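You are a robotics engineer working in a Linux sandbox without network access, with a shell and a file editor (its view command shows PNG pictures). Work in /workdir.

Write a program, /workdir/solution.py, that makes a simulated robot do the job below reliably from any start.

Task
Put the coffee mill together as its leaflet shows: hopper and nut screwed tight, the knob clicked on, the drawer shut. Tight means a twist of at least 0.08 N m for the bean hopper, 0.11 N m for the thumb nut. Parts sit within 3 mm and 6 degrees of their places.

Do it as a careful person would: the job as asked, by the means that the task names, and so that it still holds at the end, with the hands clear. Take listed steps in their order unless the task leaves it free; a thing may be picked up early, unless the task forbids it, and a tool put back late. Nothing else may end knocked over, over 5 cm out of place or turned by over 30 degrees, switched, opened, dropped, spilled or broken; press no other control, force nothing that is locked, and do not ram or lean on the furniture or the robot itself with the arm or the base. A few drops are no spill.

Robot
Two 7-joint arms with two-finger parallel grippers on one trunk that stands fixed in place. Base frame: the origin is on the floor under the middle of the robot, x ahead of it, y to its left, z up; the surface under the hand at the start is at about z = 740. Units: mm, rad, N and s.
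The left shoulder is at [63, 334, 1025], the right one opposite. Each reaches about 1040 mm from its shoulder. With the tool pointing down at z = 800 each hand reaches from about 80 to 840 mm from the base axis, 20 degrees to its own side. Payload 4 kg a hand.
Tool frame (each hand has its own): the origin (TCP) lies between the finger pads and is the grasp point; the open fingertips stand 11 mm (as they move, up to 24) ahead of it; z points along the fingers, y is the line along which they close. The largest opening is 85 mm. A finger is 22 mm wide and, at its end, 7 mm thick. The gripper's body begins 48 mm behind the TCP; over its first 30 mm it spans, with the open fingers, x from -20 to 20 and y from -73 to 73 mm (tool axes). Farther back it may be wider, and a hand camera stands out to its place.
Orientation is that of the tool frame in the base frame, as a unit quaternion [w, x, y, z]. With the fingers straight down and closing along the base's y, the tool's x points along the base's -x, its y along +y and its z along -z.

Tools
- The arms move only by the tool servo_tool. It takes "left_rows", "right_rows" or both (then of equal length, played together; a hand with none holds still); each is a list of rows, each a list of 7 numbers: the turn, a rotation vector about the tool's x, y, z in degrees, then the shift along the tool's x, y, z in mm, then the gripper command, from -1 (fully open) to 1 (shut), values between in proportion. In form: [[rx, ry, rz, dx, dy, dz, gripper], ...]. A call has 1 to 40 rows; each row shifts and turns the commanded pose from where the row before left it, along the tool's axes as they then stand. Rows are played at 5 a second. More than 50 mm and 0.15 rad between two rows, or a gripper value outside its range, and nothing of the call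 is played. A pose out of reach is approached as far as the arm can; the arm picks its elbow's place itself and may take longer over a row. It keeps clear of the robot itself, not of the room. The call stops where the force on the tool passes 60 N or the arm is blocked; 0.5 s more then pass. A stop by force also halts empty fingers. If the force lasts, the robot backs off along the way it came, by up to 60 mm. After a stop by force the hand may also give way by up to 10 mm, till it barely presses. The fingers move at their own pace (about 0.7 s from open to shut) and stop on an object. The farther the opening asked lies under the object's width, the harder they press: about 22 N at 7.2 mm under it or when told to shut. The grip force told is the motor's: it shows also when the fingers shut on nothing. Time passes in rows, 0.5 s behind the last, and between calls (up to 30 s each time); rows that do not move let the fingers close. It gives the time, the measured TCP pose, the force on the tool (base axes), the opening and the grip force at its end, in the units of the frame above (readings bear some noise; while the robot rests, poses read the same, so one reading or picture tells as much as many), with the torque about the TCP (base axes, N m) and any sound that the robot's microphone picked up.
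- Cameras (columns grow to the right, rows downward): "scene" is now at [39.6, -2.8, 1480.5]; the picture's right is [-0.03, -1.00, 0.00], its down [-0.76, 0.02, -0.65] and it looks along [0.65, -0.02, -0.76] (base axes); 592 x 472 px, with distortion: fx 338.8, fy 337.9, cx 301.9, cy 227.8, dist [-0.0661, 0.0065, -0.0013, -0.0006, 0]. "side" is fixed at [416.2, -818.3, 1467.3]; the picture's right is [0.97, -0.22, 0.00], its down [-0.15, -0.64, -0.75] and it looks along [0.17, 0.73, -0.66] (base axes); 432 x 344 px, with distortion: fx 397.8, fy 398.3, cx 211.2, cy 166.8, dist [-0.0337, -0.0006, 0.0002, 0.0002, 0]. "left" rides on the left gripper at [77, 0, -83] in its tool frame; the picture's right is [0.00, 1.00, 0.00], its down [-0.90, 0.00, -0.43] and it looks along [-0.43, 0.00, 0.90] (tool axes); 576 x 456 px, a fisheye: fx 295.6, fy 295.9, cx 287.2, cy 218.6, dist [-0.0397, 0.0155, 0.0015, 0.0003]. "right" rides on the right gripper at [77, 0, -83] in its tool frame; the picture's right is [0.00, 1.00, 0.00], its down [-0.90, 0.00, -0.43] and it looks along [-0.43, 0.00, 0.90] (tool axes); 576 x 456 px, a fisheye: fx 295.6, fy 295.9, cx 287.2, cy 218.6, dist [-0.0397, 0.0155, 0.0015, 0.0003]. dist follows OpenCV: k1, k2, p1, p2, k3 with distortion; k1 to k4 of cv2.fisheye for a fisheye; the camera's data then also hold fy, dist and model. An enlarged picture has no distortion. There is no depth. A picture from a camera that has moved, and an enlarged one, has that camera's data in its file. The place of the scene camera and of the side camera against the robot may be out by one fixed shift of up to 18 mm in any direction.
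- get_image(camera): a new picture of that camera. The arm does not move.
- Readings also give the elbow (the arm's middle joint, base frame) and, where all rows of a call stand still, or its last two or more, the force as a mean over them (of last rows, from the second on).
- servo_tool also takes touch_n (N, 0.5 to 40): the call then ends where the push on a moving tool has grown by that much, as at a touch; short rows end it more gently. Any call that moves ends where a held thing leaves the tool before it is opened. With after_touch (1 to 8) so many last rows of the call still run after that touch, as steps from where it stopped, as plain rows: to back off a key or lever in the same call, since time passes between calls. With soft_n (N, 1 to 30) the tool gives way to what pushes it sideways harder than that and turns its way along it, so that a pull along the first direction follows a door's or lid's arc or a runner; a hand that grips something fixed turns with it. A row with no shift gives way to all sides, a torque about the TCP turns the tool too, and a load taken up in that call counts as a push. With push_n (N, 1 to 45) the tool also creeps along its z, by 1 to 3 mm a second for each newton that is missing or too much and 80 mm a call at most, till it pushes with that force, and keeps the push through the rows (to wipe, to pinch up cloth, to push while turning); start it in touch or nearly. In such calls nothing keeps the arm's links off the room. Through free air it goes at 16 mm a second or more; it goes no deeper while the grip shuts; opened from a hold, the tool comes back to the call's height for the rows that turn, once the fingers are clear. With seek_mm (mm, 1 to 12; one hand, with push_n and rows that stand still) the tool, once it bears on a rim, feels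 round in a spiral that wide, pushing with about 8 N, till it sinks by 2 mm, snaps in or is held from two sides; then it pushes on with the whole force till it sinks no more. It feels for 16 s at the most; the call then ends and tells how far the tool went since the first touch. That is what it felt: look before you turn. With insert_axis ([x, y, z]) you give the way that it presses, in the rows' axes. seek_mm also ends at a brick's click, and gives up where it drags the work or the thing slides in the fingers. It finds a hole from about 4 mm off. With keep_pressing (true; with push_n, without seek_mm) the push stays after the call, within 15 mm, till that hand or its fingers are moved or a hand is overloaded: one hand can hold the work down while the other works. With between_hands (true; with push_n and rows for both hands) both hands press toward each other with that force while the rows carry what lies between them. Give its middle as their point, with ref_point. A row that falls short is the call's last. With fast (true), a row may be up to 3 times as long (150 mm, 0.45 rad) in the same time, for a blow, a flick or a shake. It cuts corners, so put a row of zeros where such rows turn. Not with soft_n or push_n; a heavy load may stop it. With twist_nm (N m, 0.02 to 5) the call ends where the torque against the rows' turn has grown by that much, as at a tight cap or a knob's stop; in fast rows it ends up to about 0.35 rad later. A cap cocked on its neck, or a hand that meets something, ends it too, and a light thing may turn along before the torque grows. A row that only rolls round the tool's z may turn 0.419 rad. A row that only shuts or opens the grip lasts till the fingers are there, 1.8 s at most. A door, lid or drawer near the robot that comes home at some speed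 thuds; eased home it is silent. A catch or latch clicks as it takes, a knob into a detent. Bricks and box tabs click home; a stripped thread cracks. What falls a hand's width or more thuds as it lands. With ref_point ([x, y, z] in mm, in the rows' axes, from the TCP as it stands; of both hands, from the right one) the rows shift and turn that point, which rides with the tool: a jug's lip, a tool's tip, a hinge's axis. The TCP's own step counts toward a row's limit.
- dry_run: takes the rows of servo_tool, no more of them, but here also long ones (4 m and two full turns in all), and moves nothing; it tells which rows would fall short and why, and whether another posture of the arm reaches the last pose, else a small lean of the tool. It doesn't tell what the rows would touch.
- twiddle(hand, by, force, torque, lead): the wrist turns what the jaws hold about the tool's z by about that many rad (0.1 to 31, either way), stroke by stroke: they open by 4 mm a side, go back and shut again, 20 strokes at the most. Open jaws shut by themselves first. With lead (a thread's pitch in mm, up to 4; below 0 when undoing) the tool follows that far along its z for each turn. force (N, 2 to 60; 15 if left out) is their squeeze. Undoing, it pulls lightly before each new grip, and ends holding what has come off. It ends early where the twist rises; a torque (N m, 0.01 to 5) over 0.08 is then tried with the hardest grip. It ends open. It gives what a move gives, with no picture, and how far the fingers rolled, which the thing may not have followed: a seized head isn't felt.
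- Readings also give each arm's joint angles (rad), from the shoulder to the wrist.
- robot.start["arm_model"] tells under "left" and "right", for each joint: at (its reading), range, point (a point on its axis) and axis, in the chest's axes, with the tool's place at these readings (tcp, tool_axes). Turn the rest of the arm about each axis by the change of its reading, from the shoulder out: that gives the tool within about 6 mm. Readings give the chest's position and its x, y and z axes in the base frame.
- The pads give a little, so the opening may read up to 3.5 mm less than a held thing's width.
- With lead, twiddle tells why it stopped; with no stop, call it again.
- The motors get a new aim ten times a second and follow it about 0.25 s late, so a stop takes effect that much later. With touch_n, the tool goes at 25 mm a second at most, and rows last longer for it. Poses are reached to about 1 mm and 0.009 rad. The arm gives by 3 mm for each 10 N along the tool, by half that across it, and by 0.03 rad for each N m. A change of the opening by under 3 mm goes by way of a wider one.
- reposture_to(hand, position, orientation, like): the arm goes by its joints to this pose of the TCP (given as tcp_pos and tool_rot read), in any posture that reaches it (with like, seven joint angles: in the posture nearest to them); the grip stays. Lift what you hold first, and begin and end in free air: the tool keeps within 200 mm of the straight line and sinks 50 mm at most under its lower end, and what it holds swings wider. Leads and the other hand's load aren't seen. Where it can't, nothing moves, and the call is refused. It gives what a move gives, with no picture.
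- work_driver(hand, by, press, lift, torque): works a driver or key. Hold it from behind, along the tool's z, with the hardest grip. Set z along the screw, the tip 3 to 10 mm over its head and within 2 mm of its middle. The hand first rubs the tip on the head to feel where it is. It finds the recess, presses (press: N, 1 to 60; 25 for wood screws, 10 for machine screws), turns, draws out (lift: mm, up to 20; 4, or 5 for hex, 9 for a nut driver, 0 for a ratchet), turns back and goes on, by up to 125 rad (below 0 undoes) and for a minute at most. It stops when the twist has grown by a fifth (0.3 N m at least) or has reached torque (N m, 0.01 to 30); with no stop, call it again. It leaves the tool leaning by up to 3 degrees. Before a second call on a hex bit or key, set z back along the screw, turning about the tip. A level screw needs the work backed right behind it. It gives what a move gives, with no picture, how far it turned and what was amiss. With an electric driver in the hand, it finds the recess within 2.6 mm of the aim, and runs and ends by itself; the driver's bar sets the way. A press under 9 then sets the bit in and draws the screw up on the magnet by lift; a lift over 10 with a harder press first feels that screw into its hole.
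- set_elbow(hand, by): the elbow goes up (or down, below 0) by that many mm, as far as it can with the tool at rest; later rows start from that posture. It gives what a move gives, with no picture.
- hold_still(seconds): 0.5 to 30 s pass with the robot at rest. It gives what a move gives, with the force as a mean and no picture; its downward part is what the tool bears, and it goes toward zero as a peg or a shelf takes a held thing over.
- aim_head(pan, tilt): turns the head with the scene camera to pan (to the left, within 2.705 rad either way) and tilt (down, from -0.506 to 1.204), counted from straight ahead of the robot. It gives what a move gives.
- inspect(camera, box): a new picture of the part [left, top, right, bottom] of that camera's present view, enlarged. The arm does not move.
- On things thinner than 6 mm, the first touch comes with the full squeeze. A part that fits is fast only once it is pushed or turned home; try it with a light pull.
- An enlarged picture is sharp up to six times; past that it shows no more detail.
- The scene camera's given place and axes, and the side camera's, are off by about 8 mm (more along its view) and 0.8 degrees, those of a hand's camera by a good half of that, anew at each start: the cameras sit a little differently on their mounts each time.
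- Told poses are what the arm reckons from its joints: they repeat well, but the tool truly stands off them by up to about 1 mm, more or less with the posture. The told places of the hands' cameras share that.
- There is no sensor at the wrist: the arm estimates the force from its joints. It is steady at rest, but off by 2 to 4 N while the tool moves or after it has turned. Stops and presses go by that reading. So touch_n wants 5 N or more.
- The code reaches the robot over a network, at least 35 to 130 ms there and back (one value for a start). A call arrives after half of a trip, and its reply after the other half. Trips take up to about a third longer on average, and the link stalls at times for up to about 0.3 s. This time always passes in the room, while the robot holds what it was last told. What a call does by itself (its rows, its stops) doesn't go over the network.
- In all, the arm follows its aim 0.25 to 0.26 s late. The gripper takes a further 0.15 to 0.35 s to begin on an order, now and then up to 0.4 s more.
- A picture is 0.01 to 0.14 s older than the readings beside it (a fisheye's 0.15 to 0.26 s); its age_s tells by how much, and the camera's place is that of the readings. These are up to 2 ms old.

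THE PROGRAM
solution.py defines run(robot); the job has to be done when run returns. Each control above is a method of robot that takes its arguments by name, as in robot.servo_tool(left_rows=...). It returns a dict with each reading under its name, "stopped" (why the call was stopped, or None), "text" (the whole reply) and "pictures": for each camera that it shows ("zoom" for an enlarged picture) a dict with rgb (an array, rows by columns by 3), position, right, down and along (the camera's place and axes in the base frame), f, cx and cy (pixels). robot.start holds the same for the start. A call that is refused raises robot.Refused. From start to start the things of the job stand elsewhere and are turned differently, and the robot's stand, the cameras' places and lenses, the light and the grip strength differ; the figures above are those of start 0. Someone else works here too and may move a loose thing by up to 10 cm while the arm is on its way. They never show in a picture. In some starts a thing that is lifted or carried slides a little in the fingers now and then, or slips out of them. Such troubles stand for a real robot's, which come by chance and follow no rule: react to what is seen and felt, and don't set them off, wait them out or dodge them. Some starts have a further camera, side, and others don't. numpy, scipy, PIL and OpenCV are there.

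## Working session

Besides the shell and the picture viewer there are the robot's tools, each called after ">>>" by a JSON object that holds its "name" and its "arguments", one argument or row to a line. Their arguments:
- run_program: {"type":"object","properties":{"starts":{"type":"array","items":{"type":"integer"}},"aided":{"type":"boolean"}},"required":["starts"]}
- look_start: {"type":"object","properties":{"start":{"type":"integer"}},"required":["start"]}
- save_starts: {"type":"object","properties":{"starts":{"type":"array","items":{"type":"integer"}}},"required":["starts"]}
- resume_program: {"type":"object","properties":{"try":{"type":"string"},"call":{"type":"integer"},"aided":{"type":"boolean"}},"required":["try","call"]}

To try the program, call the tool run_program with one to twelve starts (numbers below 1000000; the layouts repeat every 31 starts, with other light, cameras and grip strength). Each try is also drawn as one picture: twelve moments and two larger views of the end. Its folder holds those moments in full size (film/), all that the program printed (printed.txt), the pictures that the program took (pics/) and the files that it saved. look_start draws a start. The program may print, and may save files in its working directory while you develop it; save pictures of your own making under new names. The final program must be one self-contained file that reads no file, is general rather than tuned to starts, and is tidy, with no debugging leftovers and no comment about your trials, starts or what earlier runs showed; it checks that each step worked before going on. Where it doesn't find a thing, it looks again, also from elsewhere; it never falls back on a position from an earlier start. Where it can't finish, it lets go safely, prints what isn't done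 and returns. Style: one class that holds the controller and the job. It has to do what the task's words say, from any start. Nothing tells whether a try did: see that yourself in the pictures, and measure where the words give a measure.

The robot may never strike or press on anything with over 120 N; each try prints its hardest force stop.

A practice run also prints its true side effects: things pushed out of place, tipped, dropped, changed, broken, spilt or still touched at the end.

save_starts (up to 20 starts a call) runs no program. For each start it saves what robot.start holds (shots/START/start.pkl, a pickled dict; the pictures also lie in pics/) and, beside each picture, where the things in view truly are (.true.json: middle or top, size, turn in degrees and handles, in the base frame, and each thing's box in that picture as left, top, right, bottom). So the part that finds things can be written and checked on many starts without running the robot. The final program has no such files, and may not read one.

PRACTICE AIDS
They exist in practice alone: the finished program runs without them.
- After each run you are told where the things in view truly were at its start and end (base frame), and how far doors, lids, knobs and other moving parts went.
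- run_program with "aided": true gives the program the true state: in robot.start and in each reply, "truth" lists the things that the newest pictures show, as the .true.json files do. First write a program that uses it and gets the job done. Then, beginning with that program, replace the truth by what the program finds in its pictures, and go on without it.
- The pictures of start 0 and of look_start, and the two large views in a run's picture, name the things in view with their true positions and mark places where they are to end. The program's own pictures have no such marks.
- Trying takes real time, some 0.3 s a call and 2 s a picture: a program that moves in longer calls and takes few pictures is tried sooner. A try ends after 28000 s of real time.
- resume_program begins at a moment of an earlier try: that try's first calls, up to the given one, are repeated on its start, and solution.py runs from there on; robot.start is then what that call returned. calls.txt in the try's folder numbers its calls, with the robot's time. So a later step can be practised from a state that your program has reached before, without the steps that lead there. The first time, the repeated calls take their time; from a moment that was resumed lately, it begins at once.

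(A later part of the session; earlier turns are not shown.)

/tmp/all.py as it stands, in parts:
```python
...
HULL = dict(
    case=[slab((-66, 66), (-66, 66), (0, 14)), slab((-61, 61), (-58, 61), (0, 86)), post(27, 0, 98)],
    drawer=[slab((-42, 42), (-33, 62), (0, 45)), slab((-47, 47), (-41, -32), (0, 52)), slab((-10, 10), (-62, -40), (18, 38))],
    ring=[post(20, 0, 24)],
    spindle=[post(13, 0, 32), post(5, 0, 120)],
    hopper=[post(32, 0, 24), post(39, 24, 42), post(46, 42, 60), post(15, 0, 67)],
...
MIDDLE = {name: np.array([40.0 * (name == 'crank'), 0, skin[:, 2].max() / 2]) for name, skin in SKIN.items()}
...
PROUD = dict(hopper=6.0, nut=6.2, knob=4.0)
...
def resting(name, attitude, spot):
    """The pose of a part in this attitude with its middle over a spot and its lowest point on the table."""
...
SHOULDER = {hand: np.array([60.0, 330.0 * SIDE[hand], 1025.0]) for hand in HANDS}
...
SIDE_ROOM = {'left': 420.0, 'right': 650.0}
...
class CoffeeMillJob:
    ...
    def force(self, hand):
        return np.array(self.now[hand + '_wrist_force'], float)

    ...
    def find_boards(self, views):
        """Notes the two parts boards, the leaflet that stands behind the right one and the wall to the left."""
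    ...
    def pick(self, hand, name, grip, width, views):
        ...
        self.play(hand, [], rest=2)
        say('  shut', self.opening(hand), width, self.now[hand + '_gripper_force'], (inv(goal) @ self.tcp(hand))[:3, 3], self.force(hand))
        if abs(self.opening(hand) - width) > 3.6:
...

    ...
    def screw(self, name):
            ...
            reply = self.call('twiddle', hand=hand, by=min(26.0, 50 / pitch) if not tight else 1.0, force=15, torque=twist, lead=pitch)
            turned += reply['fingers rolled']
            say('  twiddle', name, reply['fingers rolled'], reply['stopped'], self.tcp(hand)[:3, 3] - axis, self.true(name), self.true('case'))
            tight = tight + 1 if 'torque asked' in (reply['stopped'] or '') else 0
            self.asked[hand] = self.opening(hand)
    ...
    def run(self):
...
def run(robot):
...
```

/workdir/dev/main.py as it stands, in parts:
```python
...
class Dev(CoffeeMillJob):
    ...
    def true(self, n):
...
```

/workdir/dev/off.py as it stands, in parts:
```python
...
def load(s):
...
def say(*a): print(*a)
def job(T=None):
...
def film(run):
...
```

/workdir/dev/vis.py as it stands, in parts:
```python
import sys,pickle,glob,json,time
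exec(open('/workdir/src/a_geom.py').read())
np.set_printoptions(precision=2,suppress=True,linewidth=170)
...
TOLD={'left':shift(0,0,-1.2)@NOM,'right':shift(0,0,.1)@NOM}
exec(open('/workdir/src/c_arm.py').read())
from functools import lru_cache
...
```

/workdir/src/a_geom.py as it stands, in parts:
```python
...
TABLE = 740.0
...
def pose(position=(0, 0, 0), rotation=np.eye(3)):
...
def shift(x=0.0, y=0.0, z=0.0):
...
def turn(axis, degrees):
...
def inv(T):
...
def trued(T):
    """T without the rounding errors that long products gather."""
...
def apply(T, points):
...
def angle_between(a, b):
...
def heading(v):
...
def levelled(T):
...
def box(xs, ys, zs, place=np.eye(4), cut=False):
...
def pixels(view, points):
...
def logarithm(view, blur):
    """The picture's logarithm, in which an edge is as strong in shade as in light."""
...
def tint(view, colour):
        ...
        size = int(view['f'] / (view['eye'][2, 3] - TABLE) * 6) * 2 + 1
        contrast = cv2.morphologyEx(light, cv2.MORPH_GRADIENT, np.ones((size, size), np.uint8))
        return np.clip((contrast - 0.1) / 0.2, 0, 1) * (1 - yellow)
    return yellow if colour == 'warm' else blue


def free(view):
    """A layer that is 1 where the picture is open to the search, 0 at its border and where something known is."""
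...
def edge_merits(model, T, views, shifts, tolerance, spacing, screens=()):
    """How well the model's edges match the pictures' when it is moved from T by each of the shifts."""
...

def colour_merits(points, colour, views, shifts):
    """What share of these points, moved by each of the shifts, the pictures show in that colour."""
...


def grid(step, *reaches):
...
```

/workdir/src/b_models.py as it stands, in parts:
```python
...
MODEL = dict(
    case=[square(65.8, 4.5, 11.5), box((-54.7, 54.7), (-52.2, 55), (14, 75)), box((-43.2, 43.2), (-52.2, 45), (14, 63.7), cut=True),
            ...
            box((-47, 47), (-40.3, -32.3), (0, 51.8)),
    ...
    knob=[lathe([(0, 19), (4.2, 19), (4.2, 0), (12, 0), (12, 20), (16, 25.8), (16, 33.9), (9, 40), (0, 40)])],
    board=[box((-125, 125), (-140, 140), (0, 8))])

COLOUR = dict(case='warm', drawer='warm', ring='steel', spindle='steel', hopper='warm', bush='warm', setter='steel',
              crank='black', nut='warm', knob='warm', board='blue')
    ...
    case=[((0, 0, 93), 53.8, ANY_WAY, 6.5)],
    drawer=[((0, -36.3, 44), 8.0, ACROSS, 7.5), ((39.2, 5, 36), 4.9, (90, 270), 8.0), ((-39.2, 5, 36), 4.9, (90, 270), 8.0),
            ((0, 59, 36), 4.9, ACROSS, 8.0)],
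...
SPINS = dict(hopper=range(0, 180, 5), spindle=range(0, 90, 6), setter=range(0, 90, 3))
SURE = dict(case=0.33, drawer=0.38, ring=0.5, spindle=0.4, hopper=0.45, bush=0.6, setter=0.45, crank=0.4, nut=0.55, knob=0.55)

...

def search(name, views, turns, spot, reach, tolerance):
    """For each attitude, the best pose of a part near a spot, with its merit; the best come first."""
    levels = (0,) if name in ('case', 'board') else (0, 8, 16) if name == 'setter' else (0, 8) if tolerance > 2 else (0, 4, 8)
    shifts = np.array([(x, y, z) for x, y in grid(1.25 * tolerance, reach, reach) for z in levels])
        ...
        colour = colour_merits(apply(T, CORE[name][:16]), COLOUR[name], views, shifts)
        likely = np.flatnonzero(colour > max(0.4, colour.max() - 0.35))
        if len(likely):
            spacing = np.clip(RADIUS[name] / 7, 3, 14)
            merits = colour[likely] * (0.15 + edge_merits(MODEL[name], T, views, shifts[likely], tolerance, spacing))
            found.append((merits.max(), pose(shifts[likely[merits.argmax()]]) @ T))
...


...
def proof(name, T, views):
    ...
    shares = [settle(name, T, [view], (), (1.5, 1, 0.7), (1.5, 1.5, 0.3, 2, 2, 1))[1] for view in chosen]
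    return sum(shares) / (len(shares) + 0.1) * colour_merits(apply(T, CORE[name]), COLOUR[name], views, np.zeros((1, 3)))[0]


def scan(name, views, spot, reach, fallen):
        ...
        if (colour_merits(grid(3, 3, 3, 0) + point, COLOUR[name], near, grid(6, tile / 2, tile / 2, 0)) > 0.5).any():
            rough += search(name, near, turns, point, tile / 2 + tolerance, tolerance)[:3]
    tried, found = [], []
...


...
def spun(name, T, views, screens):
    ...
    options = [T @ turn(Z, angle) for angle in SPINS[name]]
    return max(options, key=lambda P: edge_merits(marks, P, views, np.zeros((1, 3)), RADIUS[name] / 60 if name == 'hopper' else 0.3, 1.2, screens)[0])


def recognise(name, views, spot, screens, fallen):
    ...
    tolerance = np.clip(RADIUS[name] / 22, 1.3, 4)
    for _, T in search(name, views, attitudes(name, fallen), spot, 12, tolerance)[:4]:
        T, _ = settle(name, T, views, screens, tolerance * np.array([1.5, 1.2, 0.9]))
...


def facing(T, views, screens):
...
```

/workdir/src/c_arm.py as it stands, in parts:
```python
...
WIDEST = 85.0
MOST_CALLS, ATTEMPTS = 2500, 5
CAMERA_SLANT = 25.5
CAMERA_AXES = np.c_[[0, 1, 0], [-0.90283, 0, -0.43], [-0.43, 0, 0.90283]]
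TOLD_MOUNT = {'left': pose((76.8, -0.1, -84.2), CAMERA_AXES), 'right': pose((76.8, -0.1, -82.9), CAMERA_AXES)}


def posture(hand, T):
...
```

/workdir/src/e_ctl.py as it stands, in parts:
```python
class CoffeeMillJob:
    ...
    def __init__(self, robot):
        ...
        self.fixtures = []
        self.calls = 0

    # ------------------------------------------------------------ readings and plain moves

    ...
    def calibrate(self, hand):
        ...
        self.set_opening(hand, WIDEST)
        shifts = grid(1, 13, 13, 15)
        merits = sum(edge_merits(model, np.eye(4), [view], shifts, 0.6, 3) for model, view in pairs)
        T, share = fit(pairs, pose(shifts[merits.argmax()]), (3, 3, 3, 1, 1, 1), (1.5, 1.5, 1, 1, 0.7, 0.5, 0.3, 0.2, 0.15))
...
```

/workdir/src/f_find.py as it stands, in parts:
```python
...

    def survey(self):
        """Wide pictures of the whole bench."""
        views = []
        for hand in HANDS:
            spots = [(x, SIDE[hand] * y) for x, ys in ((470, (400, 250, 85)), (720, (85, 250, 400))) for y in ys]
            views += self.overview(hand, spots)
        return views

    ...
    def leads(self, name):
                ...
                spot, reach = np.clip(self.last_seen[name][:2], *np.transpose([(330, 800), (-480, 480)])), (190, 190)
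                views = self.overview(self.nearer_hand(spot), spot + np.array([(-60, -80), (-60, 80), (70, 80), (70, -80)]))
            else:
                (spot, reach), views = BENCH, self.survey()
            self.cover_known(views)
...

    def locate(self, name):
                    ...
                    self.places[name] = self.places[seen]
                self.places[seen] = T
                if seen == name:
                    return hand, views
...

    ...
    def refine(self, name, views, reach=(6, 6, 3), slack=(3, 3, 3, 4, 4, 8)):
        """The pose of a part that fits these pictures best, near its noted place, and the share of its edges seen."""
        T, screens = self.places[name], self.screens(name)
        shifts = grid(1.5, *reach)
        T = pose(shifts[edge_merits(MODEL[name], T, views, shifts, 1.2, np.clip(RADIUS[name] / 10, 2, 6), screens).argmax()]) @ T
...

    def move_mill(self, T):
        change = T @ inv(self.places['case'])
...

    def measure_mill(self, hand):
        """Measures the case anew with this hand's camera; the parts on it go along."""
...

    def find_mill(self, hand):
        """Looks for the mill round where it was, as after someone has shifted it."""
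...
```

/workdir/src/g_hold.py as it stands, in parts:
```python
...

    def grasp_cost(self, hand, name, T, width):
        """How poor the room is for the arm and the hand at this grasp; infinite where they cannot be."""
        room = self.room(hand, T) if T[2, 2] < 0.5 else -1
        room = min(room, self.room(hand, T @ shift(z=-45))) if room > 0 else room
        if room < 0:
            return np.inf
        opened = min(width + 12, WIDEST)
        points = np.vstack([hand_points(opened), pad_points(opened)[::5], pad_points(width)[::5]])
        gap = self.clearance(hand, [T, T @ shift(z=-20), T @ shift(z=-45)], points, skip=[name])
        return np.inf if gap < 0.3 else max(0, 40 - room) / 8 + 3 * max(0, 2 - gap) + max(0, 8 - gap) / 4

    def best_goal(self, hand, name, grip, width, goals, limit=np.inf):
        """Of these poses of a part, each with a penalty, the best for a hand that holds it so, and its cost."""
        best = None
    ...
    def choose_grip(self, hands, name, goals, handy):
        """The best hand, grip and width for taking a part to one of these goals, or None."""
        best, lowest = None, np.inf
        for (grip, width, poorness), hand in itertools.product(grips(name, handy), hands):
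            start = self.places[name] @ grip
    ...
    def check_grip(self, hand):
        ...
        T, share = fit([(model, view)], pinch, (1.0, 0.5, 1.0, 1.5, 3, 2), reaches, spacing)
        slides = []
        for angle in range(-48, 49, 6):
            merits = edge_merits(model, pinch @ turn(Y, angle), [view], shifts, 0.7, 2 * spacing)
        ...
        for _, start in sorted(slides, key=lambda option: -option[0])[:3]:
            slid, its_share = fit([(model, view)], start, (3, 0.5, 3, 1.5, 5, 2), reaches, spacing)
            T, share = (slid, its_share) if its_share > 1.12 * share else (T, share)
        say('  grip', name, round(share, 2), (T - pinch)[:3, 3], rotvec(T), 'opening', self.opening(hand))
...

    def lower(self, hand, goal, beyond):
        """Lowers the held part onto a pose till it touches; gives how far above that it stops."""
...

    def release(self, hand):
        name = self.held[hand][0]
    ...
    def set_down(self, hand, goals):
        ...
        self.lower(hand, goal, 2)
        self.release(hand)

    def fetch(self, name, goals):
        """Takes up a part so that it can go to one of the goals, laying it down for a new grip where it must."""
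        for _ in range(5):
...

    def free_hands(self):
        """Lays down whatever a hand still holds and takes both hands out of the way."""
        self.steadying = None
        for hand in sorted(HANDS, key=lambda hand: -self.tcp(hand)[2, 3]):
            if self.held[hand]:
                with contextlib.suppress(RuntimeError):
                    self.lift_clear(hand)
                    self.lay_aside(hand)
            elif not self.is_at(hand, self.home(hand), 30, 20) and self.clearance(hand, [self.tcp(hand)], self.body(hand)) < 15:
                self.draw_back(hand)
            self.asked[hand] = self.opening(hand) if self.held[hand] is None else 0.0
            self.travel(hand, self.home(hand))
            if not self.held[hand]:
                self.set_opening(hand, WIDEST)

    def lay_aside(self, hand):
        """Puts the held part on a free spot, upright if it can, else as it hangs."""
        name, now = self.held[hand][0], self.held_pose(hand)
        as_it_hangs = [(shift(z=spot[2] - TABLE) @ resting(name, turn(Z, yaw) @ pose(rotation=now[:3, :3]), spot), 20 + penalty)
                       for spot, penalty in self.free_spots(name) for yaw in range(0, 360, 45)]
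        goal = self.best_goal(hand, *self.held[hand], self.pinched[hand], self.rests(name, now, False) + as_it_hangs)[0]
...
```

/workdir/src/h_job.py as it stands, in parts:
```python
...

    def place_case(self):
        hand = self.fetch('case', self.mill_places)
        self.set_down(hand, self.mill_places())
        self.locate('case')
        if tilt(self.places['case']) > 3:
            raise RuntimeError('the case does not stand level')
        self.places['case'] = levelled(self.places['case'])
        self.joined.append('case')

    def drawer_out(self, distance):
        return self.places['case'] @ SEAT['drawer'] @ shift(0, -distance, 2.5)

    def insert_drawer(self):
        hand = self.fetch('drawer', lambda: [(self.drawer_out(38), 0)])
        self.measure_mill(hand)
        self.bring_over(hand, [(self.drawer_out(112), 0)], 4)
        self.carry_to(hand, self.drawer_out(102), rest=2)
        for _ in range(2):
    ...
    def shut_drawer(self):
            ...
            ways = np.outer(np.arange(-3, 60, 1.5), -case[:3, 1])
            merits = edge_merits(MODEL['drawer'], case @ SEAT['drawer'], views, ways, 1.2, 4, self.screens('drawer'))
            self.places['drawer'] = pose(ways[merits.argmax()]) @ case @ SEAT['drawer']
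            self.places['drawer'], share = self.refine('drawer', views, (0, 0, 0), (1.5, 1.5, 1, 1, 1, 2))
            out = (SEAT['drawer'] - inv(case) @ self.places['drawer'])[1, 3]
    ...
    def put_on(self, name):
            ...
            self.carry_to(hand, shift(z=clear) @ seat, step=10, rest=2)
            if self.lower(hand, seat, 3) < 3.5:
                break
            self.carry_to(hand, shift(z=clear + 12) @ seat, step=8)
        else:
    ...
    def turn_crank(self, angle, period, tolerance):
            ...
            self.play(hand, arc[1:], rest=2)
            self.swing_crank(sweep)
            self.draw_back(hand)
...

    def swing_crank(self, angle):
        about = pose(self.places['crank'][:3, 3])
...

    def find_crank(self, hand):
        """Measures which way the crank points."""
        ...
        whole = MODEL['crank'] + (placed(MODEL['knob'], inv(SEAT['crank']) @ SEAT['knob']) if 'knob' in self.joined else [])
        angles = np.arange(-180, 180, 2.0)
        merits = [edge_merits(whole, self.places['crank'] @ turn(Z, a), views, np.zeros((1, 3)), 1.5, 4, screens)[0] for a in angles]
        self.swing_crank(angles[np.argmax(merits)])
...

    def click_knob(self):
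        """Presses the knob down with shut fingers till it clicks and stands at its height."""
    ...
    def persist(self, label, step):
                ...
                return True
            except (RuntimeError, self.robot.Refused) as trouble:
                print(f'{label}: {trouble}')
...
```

View /tmp/m.png

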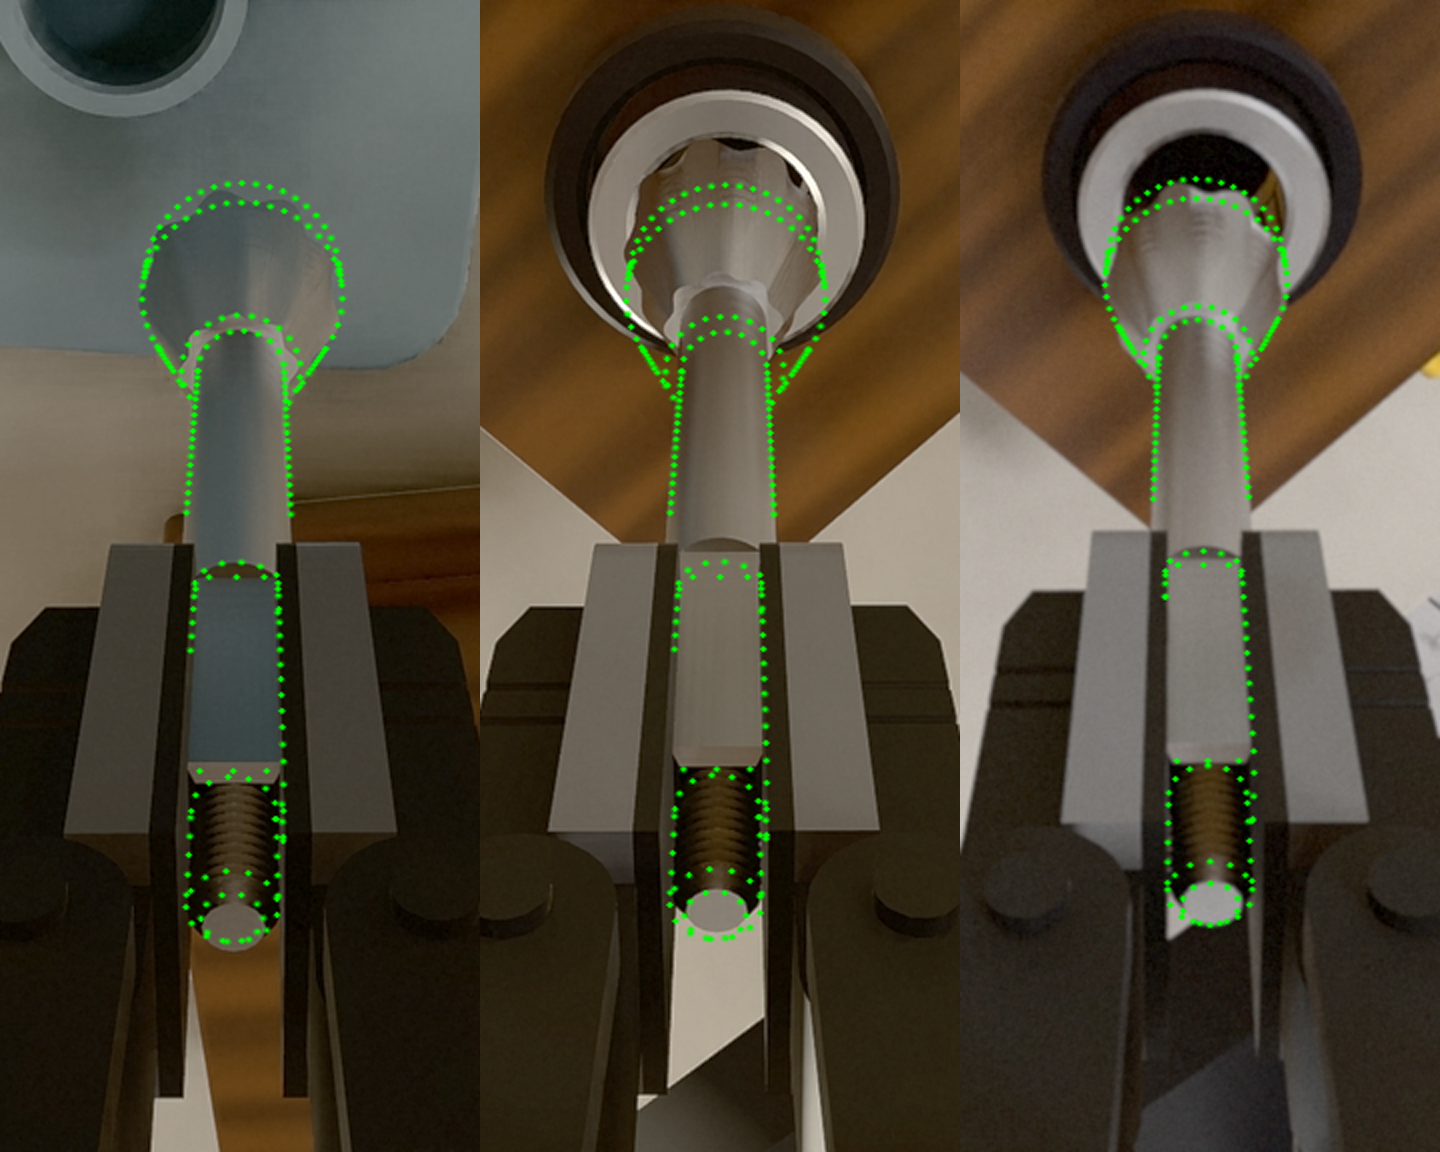

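```bash
cd /workdir && export OMP_NUM_THREADS=1 OPENBLAS_NUM_THREADS=1; cat > dev/ed.py <<'EOF'
class Ed:
    def __init__(s,f): s.f='/workdir/src/'+f; s.t=open(s.f).read()
    def rep(s,a,b):
        assert s.t.count(a)==1,(s.f,s.t.count(a),a[:70]); s.t=s.t.replace(a,b); return s
    def cut(s,a,b,new):
        assert s.t.count(a)==1,(s.f,s.t.count(a),a); i=s.t.index(a); j=s.t.index(b,i+1) if b else len(s.t); s.t=s.t[:i]+new+s.t[j:]; return s
    def __enter__(s): return s
    def __exit__(s,e,*a):
        if not e: open(s.f,'w').write(s.t)
EOF
python3 - <<'EOF'
exec(open('dev/ed.py').read())
with Ed('a_geom.py') as e:
    e.rep('''def colour_merits(''','''def matches(model, poses, views, shifts, tolerance, spacing, screens=()):
    """Each of these poses moved by the shift that suits it best; those that match the pictures best come first."""
    merits = np.array([edge_merits(model, T, views, shifts, tolerance, spacing, screens) for T in poses])
    return [pose(shifts[merits[i].argmax()]) @ poses[i] for i in np.argsort(-merits.max(1))]


def colour_merits(''')
    e.rep('''        contrast = cv2.morphologyEx(light, cv2.MORPH_GRADIENT, np.ones((size, size), np.uint8))
''','''        contrast = cv2.morphologyEx(logarithm(view, 2), cv2.MORPH_GRADIENT, np.ones((size, size), np.uint8)).max(2)
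''')
    e.t+='''

IN_PLACE = np.zeros((1, 3))
'''
with Ed('b_models.py') as e:
    e.rep('''    board=[box((-125, 125), (-140, 140), (0, 8))])
''','''    board=[box((-125, 125), (-140, 140), (0, 8))])
MODEL['housing'] = MODEL['case'][:4]
''')
    e.rep("((0, -36.3, 44), 8.0, ACROSS, 7.5)","((0, -36.3, 46), 8.0, ACROSS, 5.5)")
    e.rep("SURE = dict(case=0.33, ","SURE = dict(case=0.33, housing=0.3, ")
    e.rep('''def search(name, views, turns, spot, reach, tolerance):''','''def search(name, views, turns, spot, reach, tolerance, least_colour):''')
    e.rep("likely = np.flatnonzero(colour > max(0.4, colour.max() - 0.35))","likely = np.flatnonzero(colour >= max(least_colour, colour.max() - 0.35))")
    e.rep("merits = colour[likely] * (0.15 +","merits = (colour[likely] + 0.1) * (0.15 +")
    e.rep("tile / 2 + tolerance, tolerance)[:3]","tile / 2 + tolerance, tolerance, 0.4)[:3]")
    e.rep("spot, 12, tolerance)[:4]","spot, 12, tolerance, 0.0)[:4]")
    e.rep("(0, 8) if tolerance > 2 else (0, 4, 8)","(0, 8, 15, 22) if name == 'crank' else (0, 8) if tolerance > 2 else (0, 4, 8)")
    e.rep("COLOUR[name], views, np.zeros((1, 3)))[0]","COLOUR[name], views, IN_PLACE)[0]")
    e.rep("    return max(options, key=lambda P: edge_merits(marks, P, views, np.zeros((1, 3)), RADIUS[name] / 60 if name == 'hopper' else 0.3, 1.2, screens)[0])",
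          "    return matches(marks, options, views, IN_PLACE, 0.9 if name == 'hopper' else 0.3, 1.2, screens)[0]")
    e.rep('''def search(name''','''def above_table(name, T):
    """T, raised where the part would sink into the table."""
    return shift(z=max(0.0, TABLE - 0.3 - apply(T, SKIN[name])[:, 2].min())) @ T


def search(name''')
with Ed('e_ctl.py') as e:
    e.rep('''        shifts = grid(1, 13, 13, 15)
''','''        shifts = grid(1, 13, 13, 15)
''')
    e.t+='''
    def true_up(self, hand, views):
        """Corrects the camera's noted aim, about the fingers, so that its pictures of the case agree with each other."""
        def seen_from(mount):
            return [dict(view, eye=view['tool'] @ mount) for view in views]

        angles = np.linspace(-0.9, 0.9, 13)
        for axis in (Y, X):
            mounts = [shift(12) @ turn(axis, angle) @ shift(-12) @ self.mount[hand] for angle in angles]
            shares = [settle('case', self.places['case'], seen_from(mount), self.screens('case'))[1] for mount in mounts]
            weights = np.exp(-0.5 * (angles / 0.4) ** 2 + (np.array(shares) / max(shares) - 1) / 0.03)
            angle = angles @ weights / weights.sum()
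            say('  true up', hand, round(angle, 2), np.array(shares) * 100)
            self.mount[hand] = shift(12) @ turn(axis, angle) @ shift(-12) @ self.mount[hand]
        return seen_from(self.mount[hand])
'''
    e.rep("        self.calls = 0\n","        self.calls = 0\n        self.chance = np.random.default_rng(0)\n")
with Ed('f_find.py') as e:
    e.rep('''    def survey(self):
        """Wide pictures of the whole bench."""
        views = []
        for hand in HANDS:
            spots = [(x, SIDE[hand] * y) for x, ys in ((470, (400, 250, 85)), (720, (85, 250, 400))) for y in ys]
            views += self.overview(hand, spots)
''','''    def survey(self, scatter=0.0):
        """Wide pictures of the whole bench, from places that vary by `scatter` from one time to the next."""
        views = []
        for hand in HANDS:
            spots = [(x, SIDE[hand] * y) for x, ys in ((470, (400, 250, 85)), (720, (85, 250, 400))) for y in ys]
            views += self.overview(hand, spots + self.chance.uniform(-scatter, scatter, (len(spots), 2)))
''')
    e.rep("views = self.overview(self.nearer_hand(spot), spot + np.array([(-60, -80), (-60, 80), (70, 80), (70, -80)]))",
          "round_it = np.array([(-60, -80), (-60, 80), (70, 80), (70, -80)]) + self.chance.uniform(-25, 25, (4, 2))\n                views = self.overview(self.nearer_hand(spot), spot + round_it)")
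    e.rep("BENCH, self.survey()","BENCH, self.survey(50)")
    e.rep("                self.places[seen] = T\n","                self.places[seen] = above_table(seen, T)\n")
    e.cut("        T, screens = self.places[name], self.screens(name)\n        shifts","    def move_mill",'''        screens, spacing = self.screens(name), np.clip(RADIUS[name] / 10, 2, 6)
        T = matches(MODEL[name], [self.places[name]], views, grid(1.5, *reach), 1.2, spacing, screens)[0]
        T, share = settle(name, T, views, screens, (2, 1.3, 0.8, 0.5, 0.35), slack)
        return above_table(name, T), share

''')
    e.cut("    def measure_mill(","    def find_mill",'''    def fit_mill(self, views):
        """The case's pose near its noted place that fits these pictures best, and how surely they show it."""
        screens, slack = self.screens('case'), (4, 4, 0.6, 0.1, 0.1, 3)
        turns = [self.places['case'] @ turn(Z, angle) for angle in range(-30, 31, 2)]
        T = matches(MODEL['housing'], turns, views, grid(2, 14, 14, 0), 1.5, 6, screens)[0]
        T = settle('case', shift(z=TABLE - T[2, 3]) @ levelled(T), views, screens, (2, 1.3, 0.8, 0.5, 0.35), slack)[0]
        return levelled(T), settle('housing', T, views, screens, (0.5, 0.35), (0.3,) * 6)[1] / SURE['housing']

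    def measure_mill(self, hand):
        """Measures the case anew with this hand's camera; the parts on it go along."""
        for wide in (False, False, True):
            if wide:
                self.find_mill(hand)
            T, sureness = self.fit_mill(self.watch(hand, apply(self.places['case'], 70 * Z), 85, 2, skip=self.joined))
            say('mill', hand, round(sureness, 2), T[:3, 3], round(heading(T[:3, 0]), 1), self.true('case'))
            if sureness > LEAST_SURENESS:
                return self.move_mill(T)
        raise RuntimeError('the mill was not found')

''')
with Ed('g_hold.py') as e:
    e.cut("    def grasp_cost(","    def best_goal",'''    def grasp_cost(self, hand, name, T, width):
        """How poor the room is for the arm and the hand at this grasp: over CRAMPED where they are not quite free."""
        room = self.room(hand, T) if T[2, 2] < 0.5 else -np.inf
        room = min(room, self.room(hand, T @ shift(z=-45))) if room > -8 else room
        if room < -8:
            return np.inf
        opened = min(width + 12, WIDEST)
        points = np.vstack([hand_points(opened), pad_points(opened)[::5], pad_points(width)[::5]])
        gap = self.clearance(hand, [T, T @ shift(z=-20), T @ shift(z=-45)], points, skip=[name])
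        cost = max(0, 40 - room) / 8 + 3 * max(0, 2 - gap) + max(0, 8 - gap) / 4
        return np.inf if gap < -3 else cost + CRAMPED * (gap < 0.3 or room < 0)

''')
    e.rep("best, lowest = None, np.inf\n","best, lowest = None, CRAMPED\n")
    e.cut("        slides = []\n","            slid, its_share",'''        for start in matches(model, [pinch @ turn(Y, a) for a in range(-48, 49, 4)], [view], shifts, 0.7, 2 * spacing)[:3]:
''')
    e.rep("its_share > 1.12 * share","its_share > (1.05 if name == 'spindle' else 1.12) * share")
    e.cut("    def lower(","    def release",'''    def lower(self, hand, goal, beyond, step=2.5, tries=2):
        """Lowers the held part onto a pose till it touches; gives how far above that it stops."""
        for _ in range(tries):
            self.carry_to(hand, shift(z=-beyond) @ goal, step=step, rest=1, touch_n=6)
            left = (self.held_pose(hand) - goal)[2, 3]
            say('  lowered', (self.held_pose(hand) - goal)[:3, 3], self.force(hand))
            if left < 2.5:
                break
        return left

    def feel_in(self, hand, seat):
        """Lowers the held part onto its seat; where it stops short, lifts it a little and tries close by."""
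        name, grip = self.held[hand]
        axes = turn(Z, heading(self.tcp(hand)[:3, 1]) - 90)
        left = self.lower(hand, seat, 3, tries=1)
        for x, y, angle in PROBES if name == 'spindle' else PROBES[:5]:
            if left < 3.5:
                break
            aim = pose(apply(axes, (x, y, 0))) @ seat @ turn(Z, angle)
            self.play(hand, [shift(z=3) @ self.tcp(hand), shift(z=left + 3) @ aim @ inv(grip)], rest=1)
            left = self.lower(hand, aim, 3, step=1.5, tries=1)
        return left < 3.5

''')
    e.rep("        self.release(hand)\n\n    def fetch","        self.release(hand)\n        return goal\n\n    def fetch")
    e.cut("    def free_hands(","    def lay_aside",'''    def free_hands(self):
        """Lays down whatever a hand still holds and takes both hands out of the way."""
        self.steadying = None
        for hand in sorted(HANDS, key=lambda hand: -self.tcp(hand)[2, 3]) * 2:
            with contextlib.suppress(RuntimeError, self.robot.Refused):
                if self.held[hand]:
                    self.lift_clear(hand)
                    self.lay_aside(hand)
                if not self.is_at(hand, self.home(hand), 30, 20):
                    self.asked[hand] = self.opening(hand)
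                    if self.clearance(hand, [self.tcp(hand)], self.body(hand)) < 15:
                        self.draw_back(hand)
                    self.travel(hand, self.home(hand))
                self.asked[hand] = WIDEST

''')
    e.rep('''        as_it_hangs = [(shift''','''        spots = self.free_spots(name) or [(np.array([*now[:2, 3], TABLE]), 0)]
        as_it_hangs = [(shift''')
    e.rep("for spot, penalty in self.free_spots(name) for yaw in range(0, 360, 45)]","for spot, penalty in spots for yaw in range(0, 360, 45)]")
with Ed('c_arm.py') as e:
    e.rep("MOST_CALLS, ATTEMPTS = 2500, 5\n","""MOST_CALLS, ATTEMPTS = 2500, 5
CRAMPED = 1000.0

# Where to try again when a part stops on a rim: along the pads, across them, and turned (degrees).
PROBES = [(0, 0, 0), (1.6, 0, 5), (-1.6, 0, -5), (0, 1.4, 9), (0, -1.4, -9), (3.2, 0, 0), (-3.2, 0, 0), (4.8, 0, 0), (-4.8, 0, 0)]
""")
with Ed('h_job.py') as e:
    e.cut("    def place_case(","    def drawer_out",'''    def place_case(self):
        """Stands the case where both hands reach it, with its opening toward the robot."""
        goal = self.set_down(self.fetch('case', self.mill_places), self.mill_places())
        views = []
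        for hand in sorted(HANDS, key=lambda hand: self.is_at(hand, self.home(hand), 30, 20)):
            self.asked[hand] = WIDEST
            seen = self.watch(hand, self.middle('case'), RADIUS['case'] + 10, 3, skip=['case'], elevations=(35, 50, 65))
            self.places['case'] = facing(self.fit_mill(seen)[0], seen, self.screens('case'))[0]
            views += self.true_up(hand, seen)
        T, sureness = facing(self.places['case'], views, self.screens('case'))
        say('case stands', round(sureness, 2), T[:3, 3], round(heading(T[:3, 0]), 1), self.true('case'))
        self.places['case'] = levelled(T)
        if sureness < 1 or angle_between(T[:3, 0], goal[:3, 0]) > 30:
            raise RuntimeError('the case does not stand as it should')
        self.joined.append('case')

''')
    e.rep('''            merits = edge_merits(MODEL['drawer'], case @ SEAT['drawer'], views, ways, 1.2, 4, self.screens('drawer'))
            self.places['drawer'] = pose(ways[merits.argmax()]) @ case @ SEAT['drawer']
''','''            self.places['drawer'] = matches(MODEL['drawer'], [case @ SEAT['drawer']], views, ways, 1.2, 4, self.screens('drawer'))[0]
''')
    e.rep("            if self.lower(hand, seat, 3) < 3.5:\n                break\n            self.carry_to(hand, shift(z=clear + 12) @ seat, step=8)",
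          "            if self.feel_in(hand, seat):\n                break\n            self.move(hand, shift(z=clear + 12 - (self.held_pose(hand) - seat)[2, 3]) @ self.tcp(hand), step=8)")
    e.cut("        angles = np.arange(-180, 180, 2.0)\n","    def click_knob",'''        turns = [self.places['crank'] @ turn(Z, angle) for angle in range(0, 360, 2)]
        self.swing_crank(matches(whole, turns, views, IN_PLACE, 1.5, 4, screens)[0])
        self.swing_crank(self.refine('crank', views, (0, 0, 0), (1, 1, 1, 1, 1, 3))[0])

''')
    e.cut("    def swing_crank(","    def find_crank",'''    def swing_crank(self, T):
        """Notes that the crank, with the knob on it, now points the way that T does."""
        about = pose(self.places['crank'][:3, 3])
        change = about @ turn(Z, heading(T[:3, 0]) - heading(self.places['crank'][:3, 0])) @ inv(about)
        self.places.update({name: change @ self.places[name] for name in ('crank', 'knob') if name in self.joined})

''')
    e.rep("self.swing_crank(sweep)","self.swing_crank(crank @ turn(Z, sweep))")
    e.rep("except (RuntimeError, self.robot.Refused) as trouble:","except (RuntimeError, ValueError, self.robot.Refused) as trouble:")
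EOF
cat > dev/t_cal.py <<'EOF'
exec(open('/workdir/dev/off.py').read())
cv2.setNumThreads(1)
F=film('019_start5')
for idx,T0 in (((24,25,26),shift(675,-121,740)@turn(Z,-97)),((40,41,42),shift(400,-1,740)@turn(Z,-85))):
    V=[opened(F[i]) for i in idx];j=job();j.mount['right']=V[0]['mount'];j.places={'case':T0@turn(Z,184)}
    t=time.time();T,s=j.fit_mill(V);print(s,heading(T[:3,0]),time.time()-t)
    j.places['case'],s=facing(T,V,());print(s,heading(j.places['case'][:3,0]))
    V=j.true_up('right',V);T,s=facing(T,V,());print(s,T[:3,3],heading(T[:3,0]),time.time()-t)
for s in (0,3,7):
    F=film(f'019_start{s}');row=[]
    for i,v in enumerate(F[:-1]):
        if 'case' in v['joined'] and np.linalg.det(v['places']['case'][:3,:3])>.98 and all(np.linalg.norm(pixels(dict(w),apply(v['places']['case'],70*Z))-287.5)<40 and 2.6<576/w['f']*np.linalg.norm(w['eye'][:3,3]-apply(v['places']['case'],70*Z))/70<3.1 for w in F[i:i+2]):
            j=job();j.places={n:trued(T) for n,T in v['places'].items()};j.joined=v['joined'];V=[opened(w) for w in F[i:i+2]]
            T,q=j.fit_mill(V);j.places['case']=j.places['case']@shift(25,20)@turn(Z,10);row.append(f"{len(j.joined)}:{q:.2f}/{j.fit_mill(V)[1]:.2f}")
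    print(s,*row)
EOF
python3 dev/t_cal.py & python3 dev/t_sur.py 11,13; wait
```

```text
0.9124917548692778 83.14274829254722 0.612149715423584
1.0932658592555347 -96.47757646510337
  true up right 0.49 [27.74 28.38 28.36 27.91 32.74 33.83 36.64 38.75 43.26 46.28 46.15 43.95 41.7 ]
  true up right 0.13 [22.28 20.8  20.7  23.38 27.29 35.39 47.22 50.49 38.65 30.18 27.   24.79 21.54]
1.542862205399748 [ 675.11 -122.22  740.16] -96.47059194683438 4.53669810295105
0.7891956400101976 95.62993518791204 0.6043365001678467
0.8547511098638169 -84.76286433351493
  true up right 0.72 [23.46 25.57 27.46 28.05 29.1  30.47 31.84 33.45 35.82 40.93 44.61 46.83 45.09]
  true up right 0.04 [19.12 25.35 21.8  24.98 32.14 36.83 46.67 45.26 37.54 35.48 35.53 32.98 31.11]
1.47135716420112 [399.88  -1.37 739.17] -84.82842729026156 4.80942440032959
0
3
7
11 4+48s 200MB cache42 1/-0 3/0 dra 0.55 hop 0.29 cas 0.42 spi 0.50 set 0.47 rin 0.39 cra 0.38 kno 0.54 bus 0.51 nut 0.42 
13 4+39s 240MB cache51 1/-0 3/-0 dra 0.35 hop 0.42 cas 0.36 spi 0.50 set 0.35 rin 0.38 cra 0.44 kno 0.57 nut 0.47 bus 0.43 
numpy/linalg/_linalg.py:2431: RuntimeWarning: invalid value encountered in det
  r = _umath_linalg.det(a, signature=signature)
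```

```bash
cd /workdir && export OMP_NUM_THREADS=1 OPENBLAS_NUM_THREADS=1; cat > dev/t_sur_all.py <<'EOF'
exec(open('/workdir/dev/off.py').read())
cv2.setNumThreads(1)
out={}
for s in range(20):
    V,T=load(s);j=job();j.side_room=dict(SIDE_ROOM);j.find_boards(V['survey']);out[s]=(T,j.fixtures,j.side_room)
pickle.dump(out,open('/workdir/dev/layouts.pkl','wb'))
EOF
python3 dev/t_sur_all.py
cat > dev/fake.py <<'EOF'
# kinematic mock: checks the planning logic without physics or pictures
exec(open('/workdir/dev/off.py').read())
import traceback
L=pickle.load(open('/workdir/dev/layouts.pkl','rb'))
LOG=[]
def say(*a): LOG.append(' '.join(map(str,a)))
def matches(model,poses,*a,**k): return poses if len(poses)<100 else [J.crank_true()]
def facing(T,*a): return T,1.5
def spun(name,T,*a): return T
class Robot:
    class Refused(Exception): pass
    start=dict(pictures={})
class Fake(CoffeeMillJob):
    def __init__(s,seed):
        super().__init__(Robot());T,s.fixtures,s.side_room=L[seed];s.rng=np.random.default_rng(seed)
        s.places={}
        for n,t in T.items():
            if n in HULL:
                R=turn(Z,t['yaw'])@turn(X,t['tilt']);P=resting(n,R,t['centre']);s.places[n]=shift(z=max(0,t['centre'][2]-apply(P,MIDDLE[n])[2]))@P
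        s.T={h:s.home(h) for h in HANDS};s.op={h:85. for h in HANDS};s.width=0;s.time=0;s.low=[];s.now['clock']=0
        for h in HANDS: s.now[h+'_gripper_force']=0;s.now[h+'_wrist_force']=[0,0,0]
        s.sync()
    def sync(s):
        for h in HANDS: s.now[h+'_elbow']=SHOULDER[h]+300*Z
    def true(s,n): return ''
    def crank_true(s): return s.places['crank']
    def tcp(s,h): return s.T[h]
    def opening(s,h): return s.op[h]
    def call(s,tool,**a):
        s.calls+=1
        if s.calls>2500: raise TimeoutError
        if tool=='twiddle':
            s.T[a['hand']]=shift(z=-6*(a['by']>2))@s.T[a['hand']];return {'fingers rolled':20,'stopped':'torque asked','text':''}
        for h in HANDS:
            for r in a.get(h+'_rows',[]):
                if np.linalg.norm(r[3:6])>50 or np.radians(np.linalg.norm(r[:3]))>(.419 if abs(r[0])+abs(r[1])<1e-6 else .15): raise Robot.Refused(f'row {r}')
                s.T[h]=s.T[h]@pose(r[3:6],Rotation.from_rotvec(np.radians(r[:3])).as_matrix());s.time+=.2
                s.op[h]=max((1-r[6])*42.5,s.width if r[6]>.999 and s.picking==h else s.pinched[h] if s.held[h] else 0)
                room=s.room(h,s.T[h])
                if room<-10: s.low.append(('room',h,round(room),s.label))
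            if a.get(h+'_rows') and not a.get('touch_n') and len(a[h+'_rows'])>6:
                gap=s.clearance(h,[s.T[h]],hand_points(s.op[h]))
                if gap<0: s.low.append(('gap',h,round(gap),s.label))
        s.time+=.7;s.now['clock']=s.time
        return dict(stopped=None,text='click')
    picking=None
    def pick(s,hand,name,grip,width,views):
        s.width,s.picking=width,hand
        try: super().pick(hand,name,grip,width,views)
        finally: s.picking=None
    def look(s,*a,**k): return {}
    def watch(s,hand,target,radius,count,*a,**k):
        v=super().watch(hand,target,radius,count,*a,**k)
        if len(v)<count: s.low.append(('noview',hand,s.label))
        return v
    def identify(s,name,*a): return s.places[name],1.5,name
    def refine(s,name,*a):
        if name in s.joined and name in PROUD and s.label!='x' and s.home_part==name: return shift(z=s.places['case'][2,3]+SEAT[name][2,3]-s.places[name][2,3])@s.places[name],.8
        return s.places[name],.8
    home_part=None
    def height_over_seat(s,hand,name):
        s.home_part=name
        try: return super().height_over_seat(hand,name)
        finally: s.home_part=None
    def check_grip(s,h): pass
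    def fit_mill(s,v): return s.places['case'],1.5
    def true_up(s,h,v): return v
    def get_ready(s): pass
    def snap(s,l): pass
    def lower(s,hand,goal,beyond,**k): return super().lower(hand,goal,0,**k)
    def persist(s,label,step):
        s.label=label[-6:];return super().persist(label,step)
for seed in map(int,sys.argv[1].split(',')):
    LOG.clear();J=Fake(seed);t=time.time()
    try: J.run()
    except Exception: traceback.print_exc()
    low={}
    for k,*r in J.low: low.setdefault((k,r[0],r[-1]),[]).append(r[1])
    print(seed,f'{time.time()-t:.0f}s sim {J.time:.0f}',' '.join(l[5:].replace(' direct','').replace('left','L').replace('right','R').rsplit(' ',1)[0]+',' for l in LOG if l.startswith('plan')),[l for l in LOG if 'fork' in l],{k:min(v) for k,v in low.items()},flush=True)
    if len(sys.argv)>2: print('\n'.join(LOG))
EOF
python3 dev/fake.py 0,1,2,3,4,5,6,7,8,9 > /tmp/a 2>&1 & python3 dev/fake.py 10,11,12,13,14,15,16,17,18,19 > /tmp/b 2>&1; wait; cat /tmp/a /tmp/b | cut -c1-420
```

```text
Still running in the background as job /tmp/bash_jobs.1000/cb720b57ec41 (pid 9080).
```

```bash
cat /tmp/a /tmp/b | cut -c1-420
```

```text
The coffee mill is put together.
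0 33s sim 924 case R, drawer L, ring R, spindle L, hopper L, bush R, setter R, crank R staged, crank R, nut R, knob R, ['  fork left 26.626029070869727'] {}
The coffee mill is put together.
1 28s sim 885 case R, drawer L, ring L, spindle L, hopper L, bush R, setter R, crank R, nut R, knob R, ['  fork right 30.0'] {}
The coffee mill is put together.
2 29s sim 872 case L, drawer L, ring L, spindle L, hopper L, bush R, setter R, crank R, nut L, knob R, ['  fork left 27.0'] {('gap', 'right', 'hopper'): 0, ('room', 'right', 'e knob'): -48, ('gap', 'left', 'e knob'): 0}
The coffee mill is put together.
3 30s sim 932 case R, drawer L, ring L, spindle L, hopper L, bush R, setter R, crank L, nut R, knob R, ['  fork right 30.0'] {}
fit the drawer: the drawer cannot be put in place as it is held
The coffee mill is put together.
4 33s sim 998 case R, drawer L, drawer L, ring L, spindle L, hopper L, bush L, setter R, crank R, nut R, knob R, ['  fork left 30.0'] {('gap', 'left', 'e case'): -9}
The coffee mill is put together.
5 27s sim 879 case R, drawer L staged, drawer L, ring L, spindle L, hopper L, bush R, setter R, crank R, nut R, knob R, ['  fork left 27.0'] {('gap', 'left', 'e knob'): -2, ('noview', 'left', 'e knob'): 'e knob'}
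The coffee mill is put together.
6 28s sim 872 case R, drawer L, ring L, spindle L, hopper L, bush R, setter R, crank R, nut R, knob R, ['  fork left 27.0'] {('gap', 'left', 'e knob'): 0}
The coffee mill is put together.
7 40s sim 892 case L, drawer L, ring L, spindle L, hopper L, bush R, setter R, crank R, nut R, knob R staged, knob R, ['  fork right 27.0'] {('gap', 'right', 'hopper'): 0, ('gap', 'right', 'e knob'): -25, ('room', 'right', 'e knob'): -118}
fit the nut: no grip was found for the nut
fit the nut: no grip was found for the nut
fit the nut: no grip was found for the nut
fit the nut: no grip was found for the nut
fit the nut: no grip was found for the nut
Not done: fit the nut; fit the knob; set the crank as the leaflet shows it; check that the drawer is shut
8 67s sim 630 case R, drawer R, ring L, spindle L, hopper L, bush R, setter R, crank R, [] {('room', 'right', ' crank'): -37}
fit the crank: the crank cannot be put in place as it is held
The coffee mill is put together.
9 32s sim 885 case R, drawer L, ring L, spindle L, hopper L, bush R, setter R, crank R staged, crank L staged, crank L, nut R, knob R, ['  fork right 30.0'] {('room', 'right', ' crank'): -58, ('room', 'left', ' crank'): -109, ('noview', 'left', 'he nut'): 'he nut'}
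fit the nut: no grip was found for the nut
fit the nut: no grip was found for the nut
fit the nut: no grip was found for the nut
fit the nut: no grip was found for the nut
fit the nut: no grip was found for the nut
Not done: fit the nut; fit the knob; set the crank as the leaflet shows it; check that the drawer is shut
10 88s sim 623 case L, drawer L, ring L, spindle L, hopper L, bush R, setter R, crank L, [] {}
The coffee mill is put together.
11 29s sim 881 case L, drawer L, ring L, spindle L, hopper L, bush R, setter R, crank L, nut L, knob R, ['  fork left 27.0'] {('gap', 'right', 'hopper'): 0, ('gap', 'left', 'e knob'): 0}
The coffee mill is put together.
12 29s sim 903 case R, drawer L, ring L, spindle L, hopper L, bush R, setter R, crank R, nut R, knob R, ['  fork left 30.0'] {('noview', 'left', 'he nut'): 'he nut', ('noview', 'left', 'e knob'): 'e knob', ('gap', 'left', 'e knob'): -4}
The coffee mill is put together.
13 31s sim 940 case L, drawer L staged, drawer L, ring L, spindle L, hopper L, bush L, setter R, crank R, nut R, knob R, ['  fork right 30.0'] {('room', 'left', 'drawer'): -41, ('gap', 'left', 'he nut'): -12, ('gap', 'right', 'he nut'): -16}
```

```bash
ps aux | grep fake | head; kill -- -$(cat /tmp/bash_jobs.1000/cb720b57ec41/pid); cd /workdir; python3 - <<'EOF'
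import pickle
L=pickle.load(open('dev/layouts.pkl','rb'))
for s,(T,f,r) in L.items():
    print(s,round(r['left']),[(n,[int(v) for v in t['centre']],int(t['yaw']),t['tilt']) for n,t in T.items() if t['tilt']>=8])
EOF
```

```text
agent     9122  0.0  0.0   4320  2628 ?        S    13:14   0:00 grep fake
0 447 [('hopper', [796, 290, 778], 60, 9)]
1 508 [('hopper', [799, 315, 778], -139, 10)]
2 599 [('ring', [563, 222, 758], 19, 22)]
3 511 []
4 460 [('hopper', [712, 337, 778], -108, 9)]
5 420 []
6 454 [('crank', [673, -162, 758], 169, 16), ('hopper', [592, 324, 780], 9, 13)]
7 554 [('crank', [743, -162, 768], 108, 9), ('hopper', [831, 374, 778], 108, 9), ('knob', [655, -383, 761], 160, 139)]
8 466 [('nut', [497, -423, 753], -9, 90)]
9 511 [('crank', [466, -172, 752], 95, 90)]
10 565 [('hopper', [732, 424, 779], -22, 12)]
11 552 [('crank', [788, 126, 759], 88, 11), ('hopper', [808, 260, 778], -103, 9)]
12 420 []
13 654 [('crank', [697, -21, 768], -81, 9)]
14 544 [('bush', [478, -251, 752], 75, 180), ('hopper', [723, 410, 779], 126, 12)]
15 420 [('crank', [849, 56, 758], 69, 12), ('hopper', [800, 252, 779], 54, 11)]
16 599 [('nut', [635, -288, 755], 160, 31)]
17 663 []
18 510 [('hopper', [852, 156, 778], -91, 9)]
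19 609 []
```

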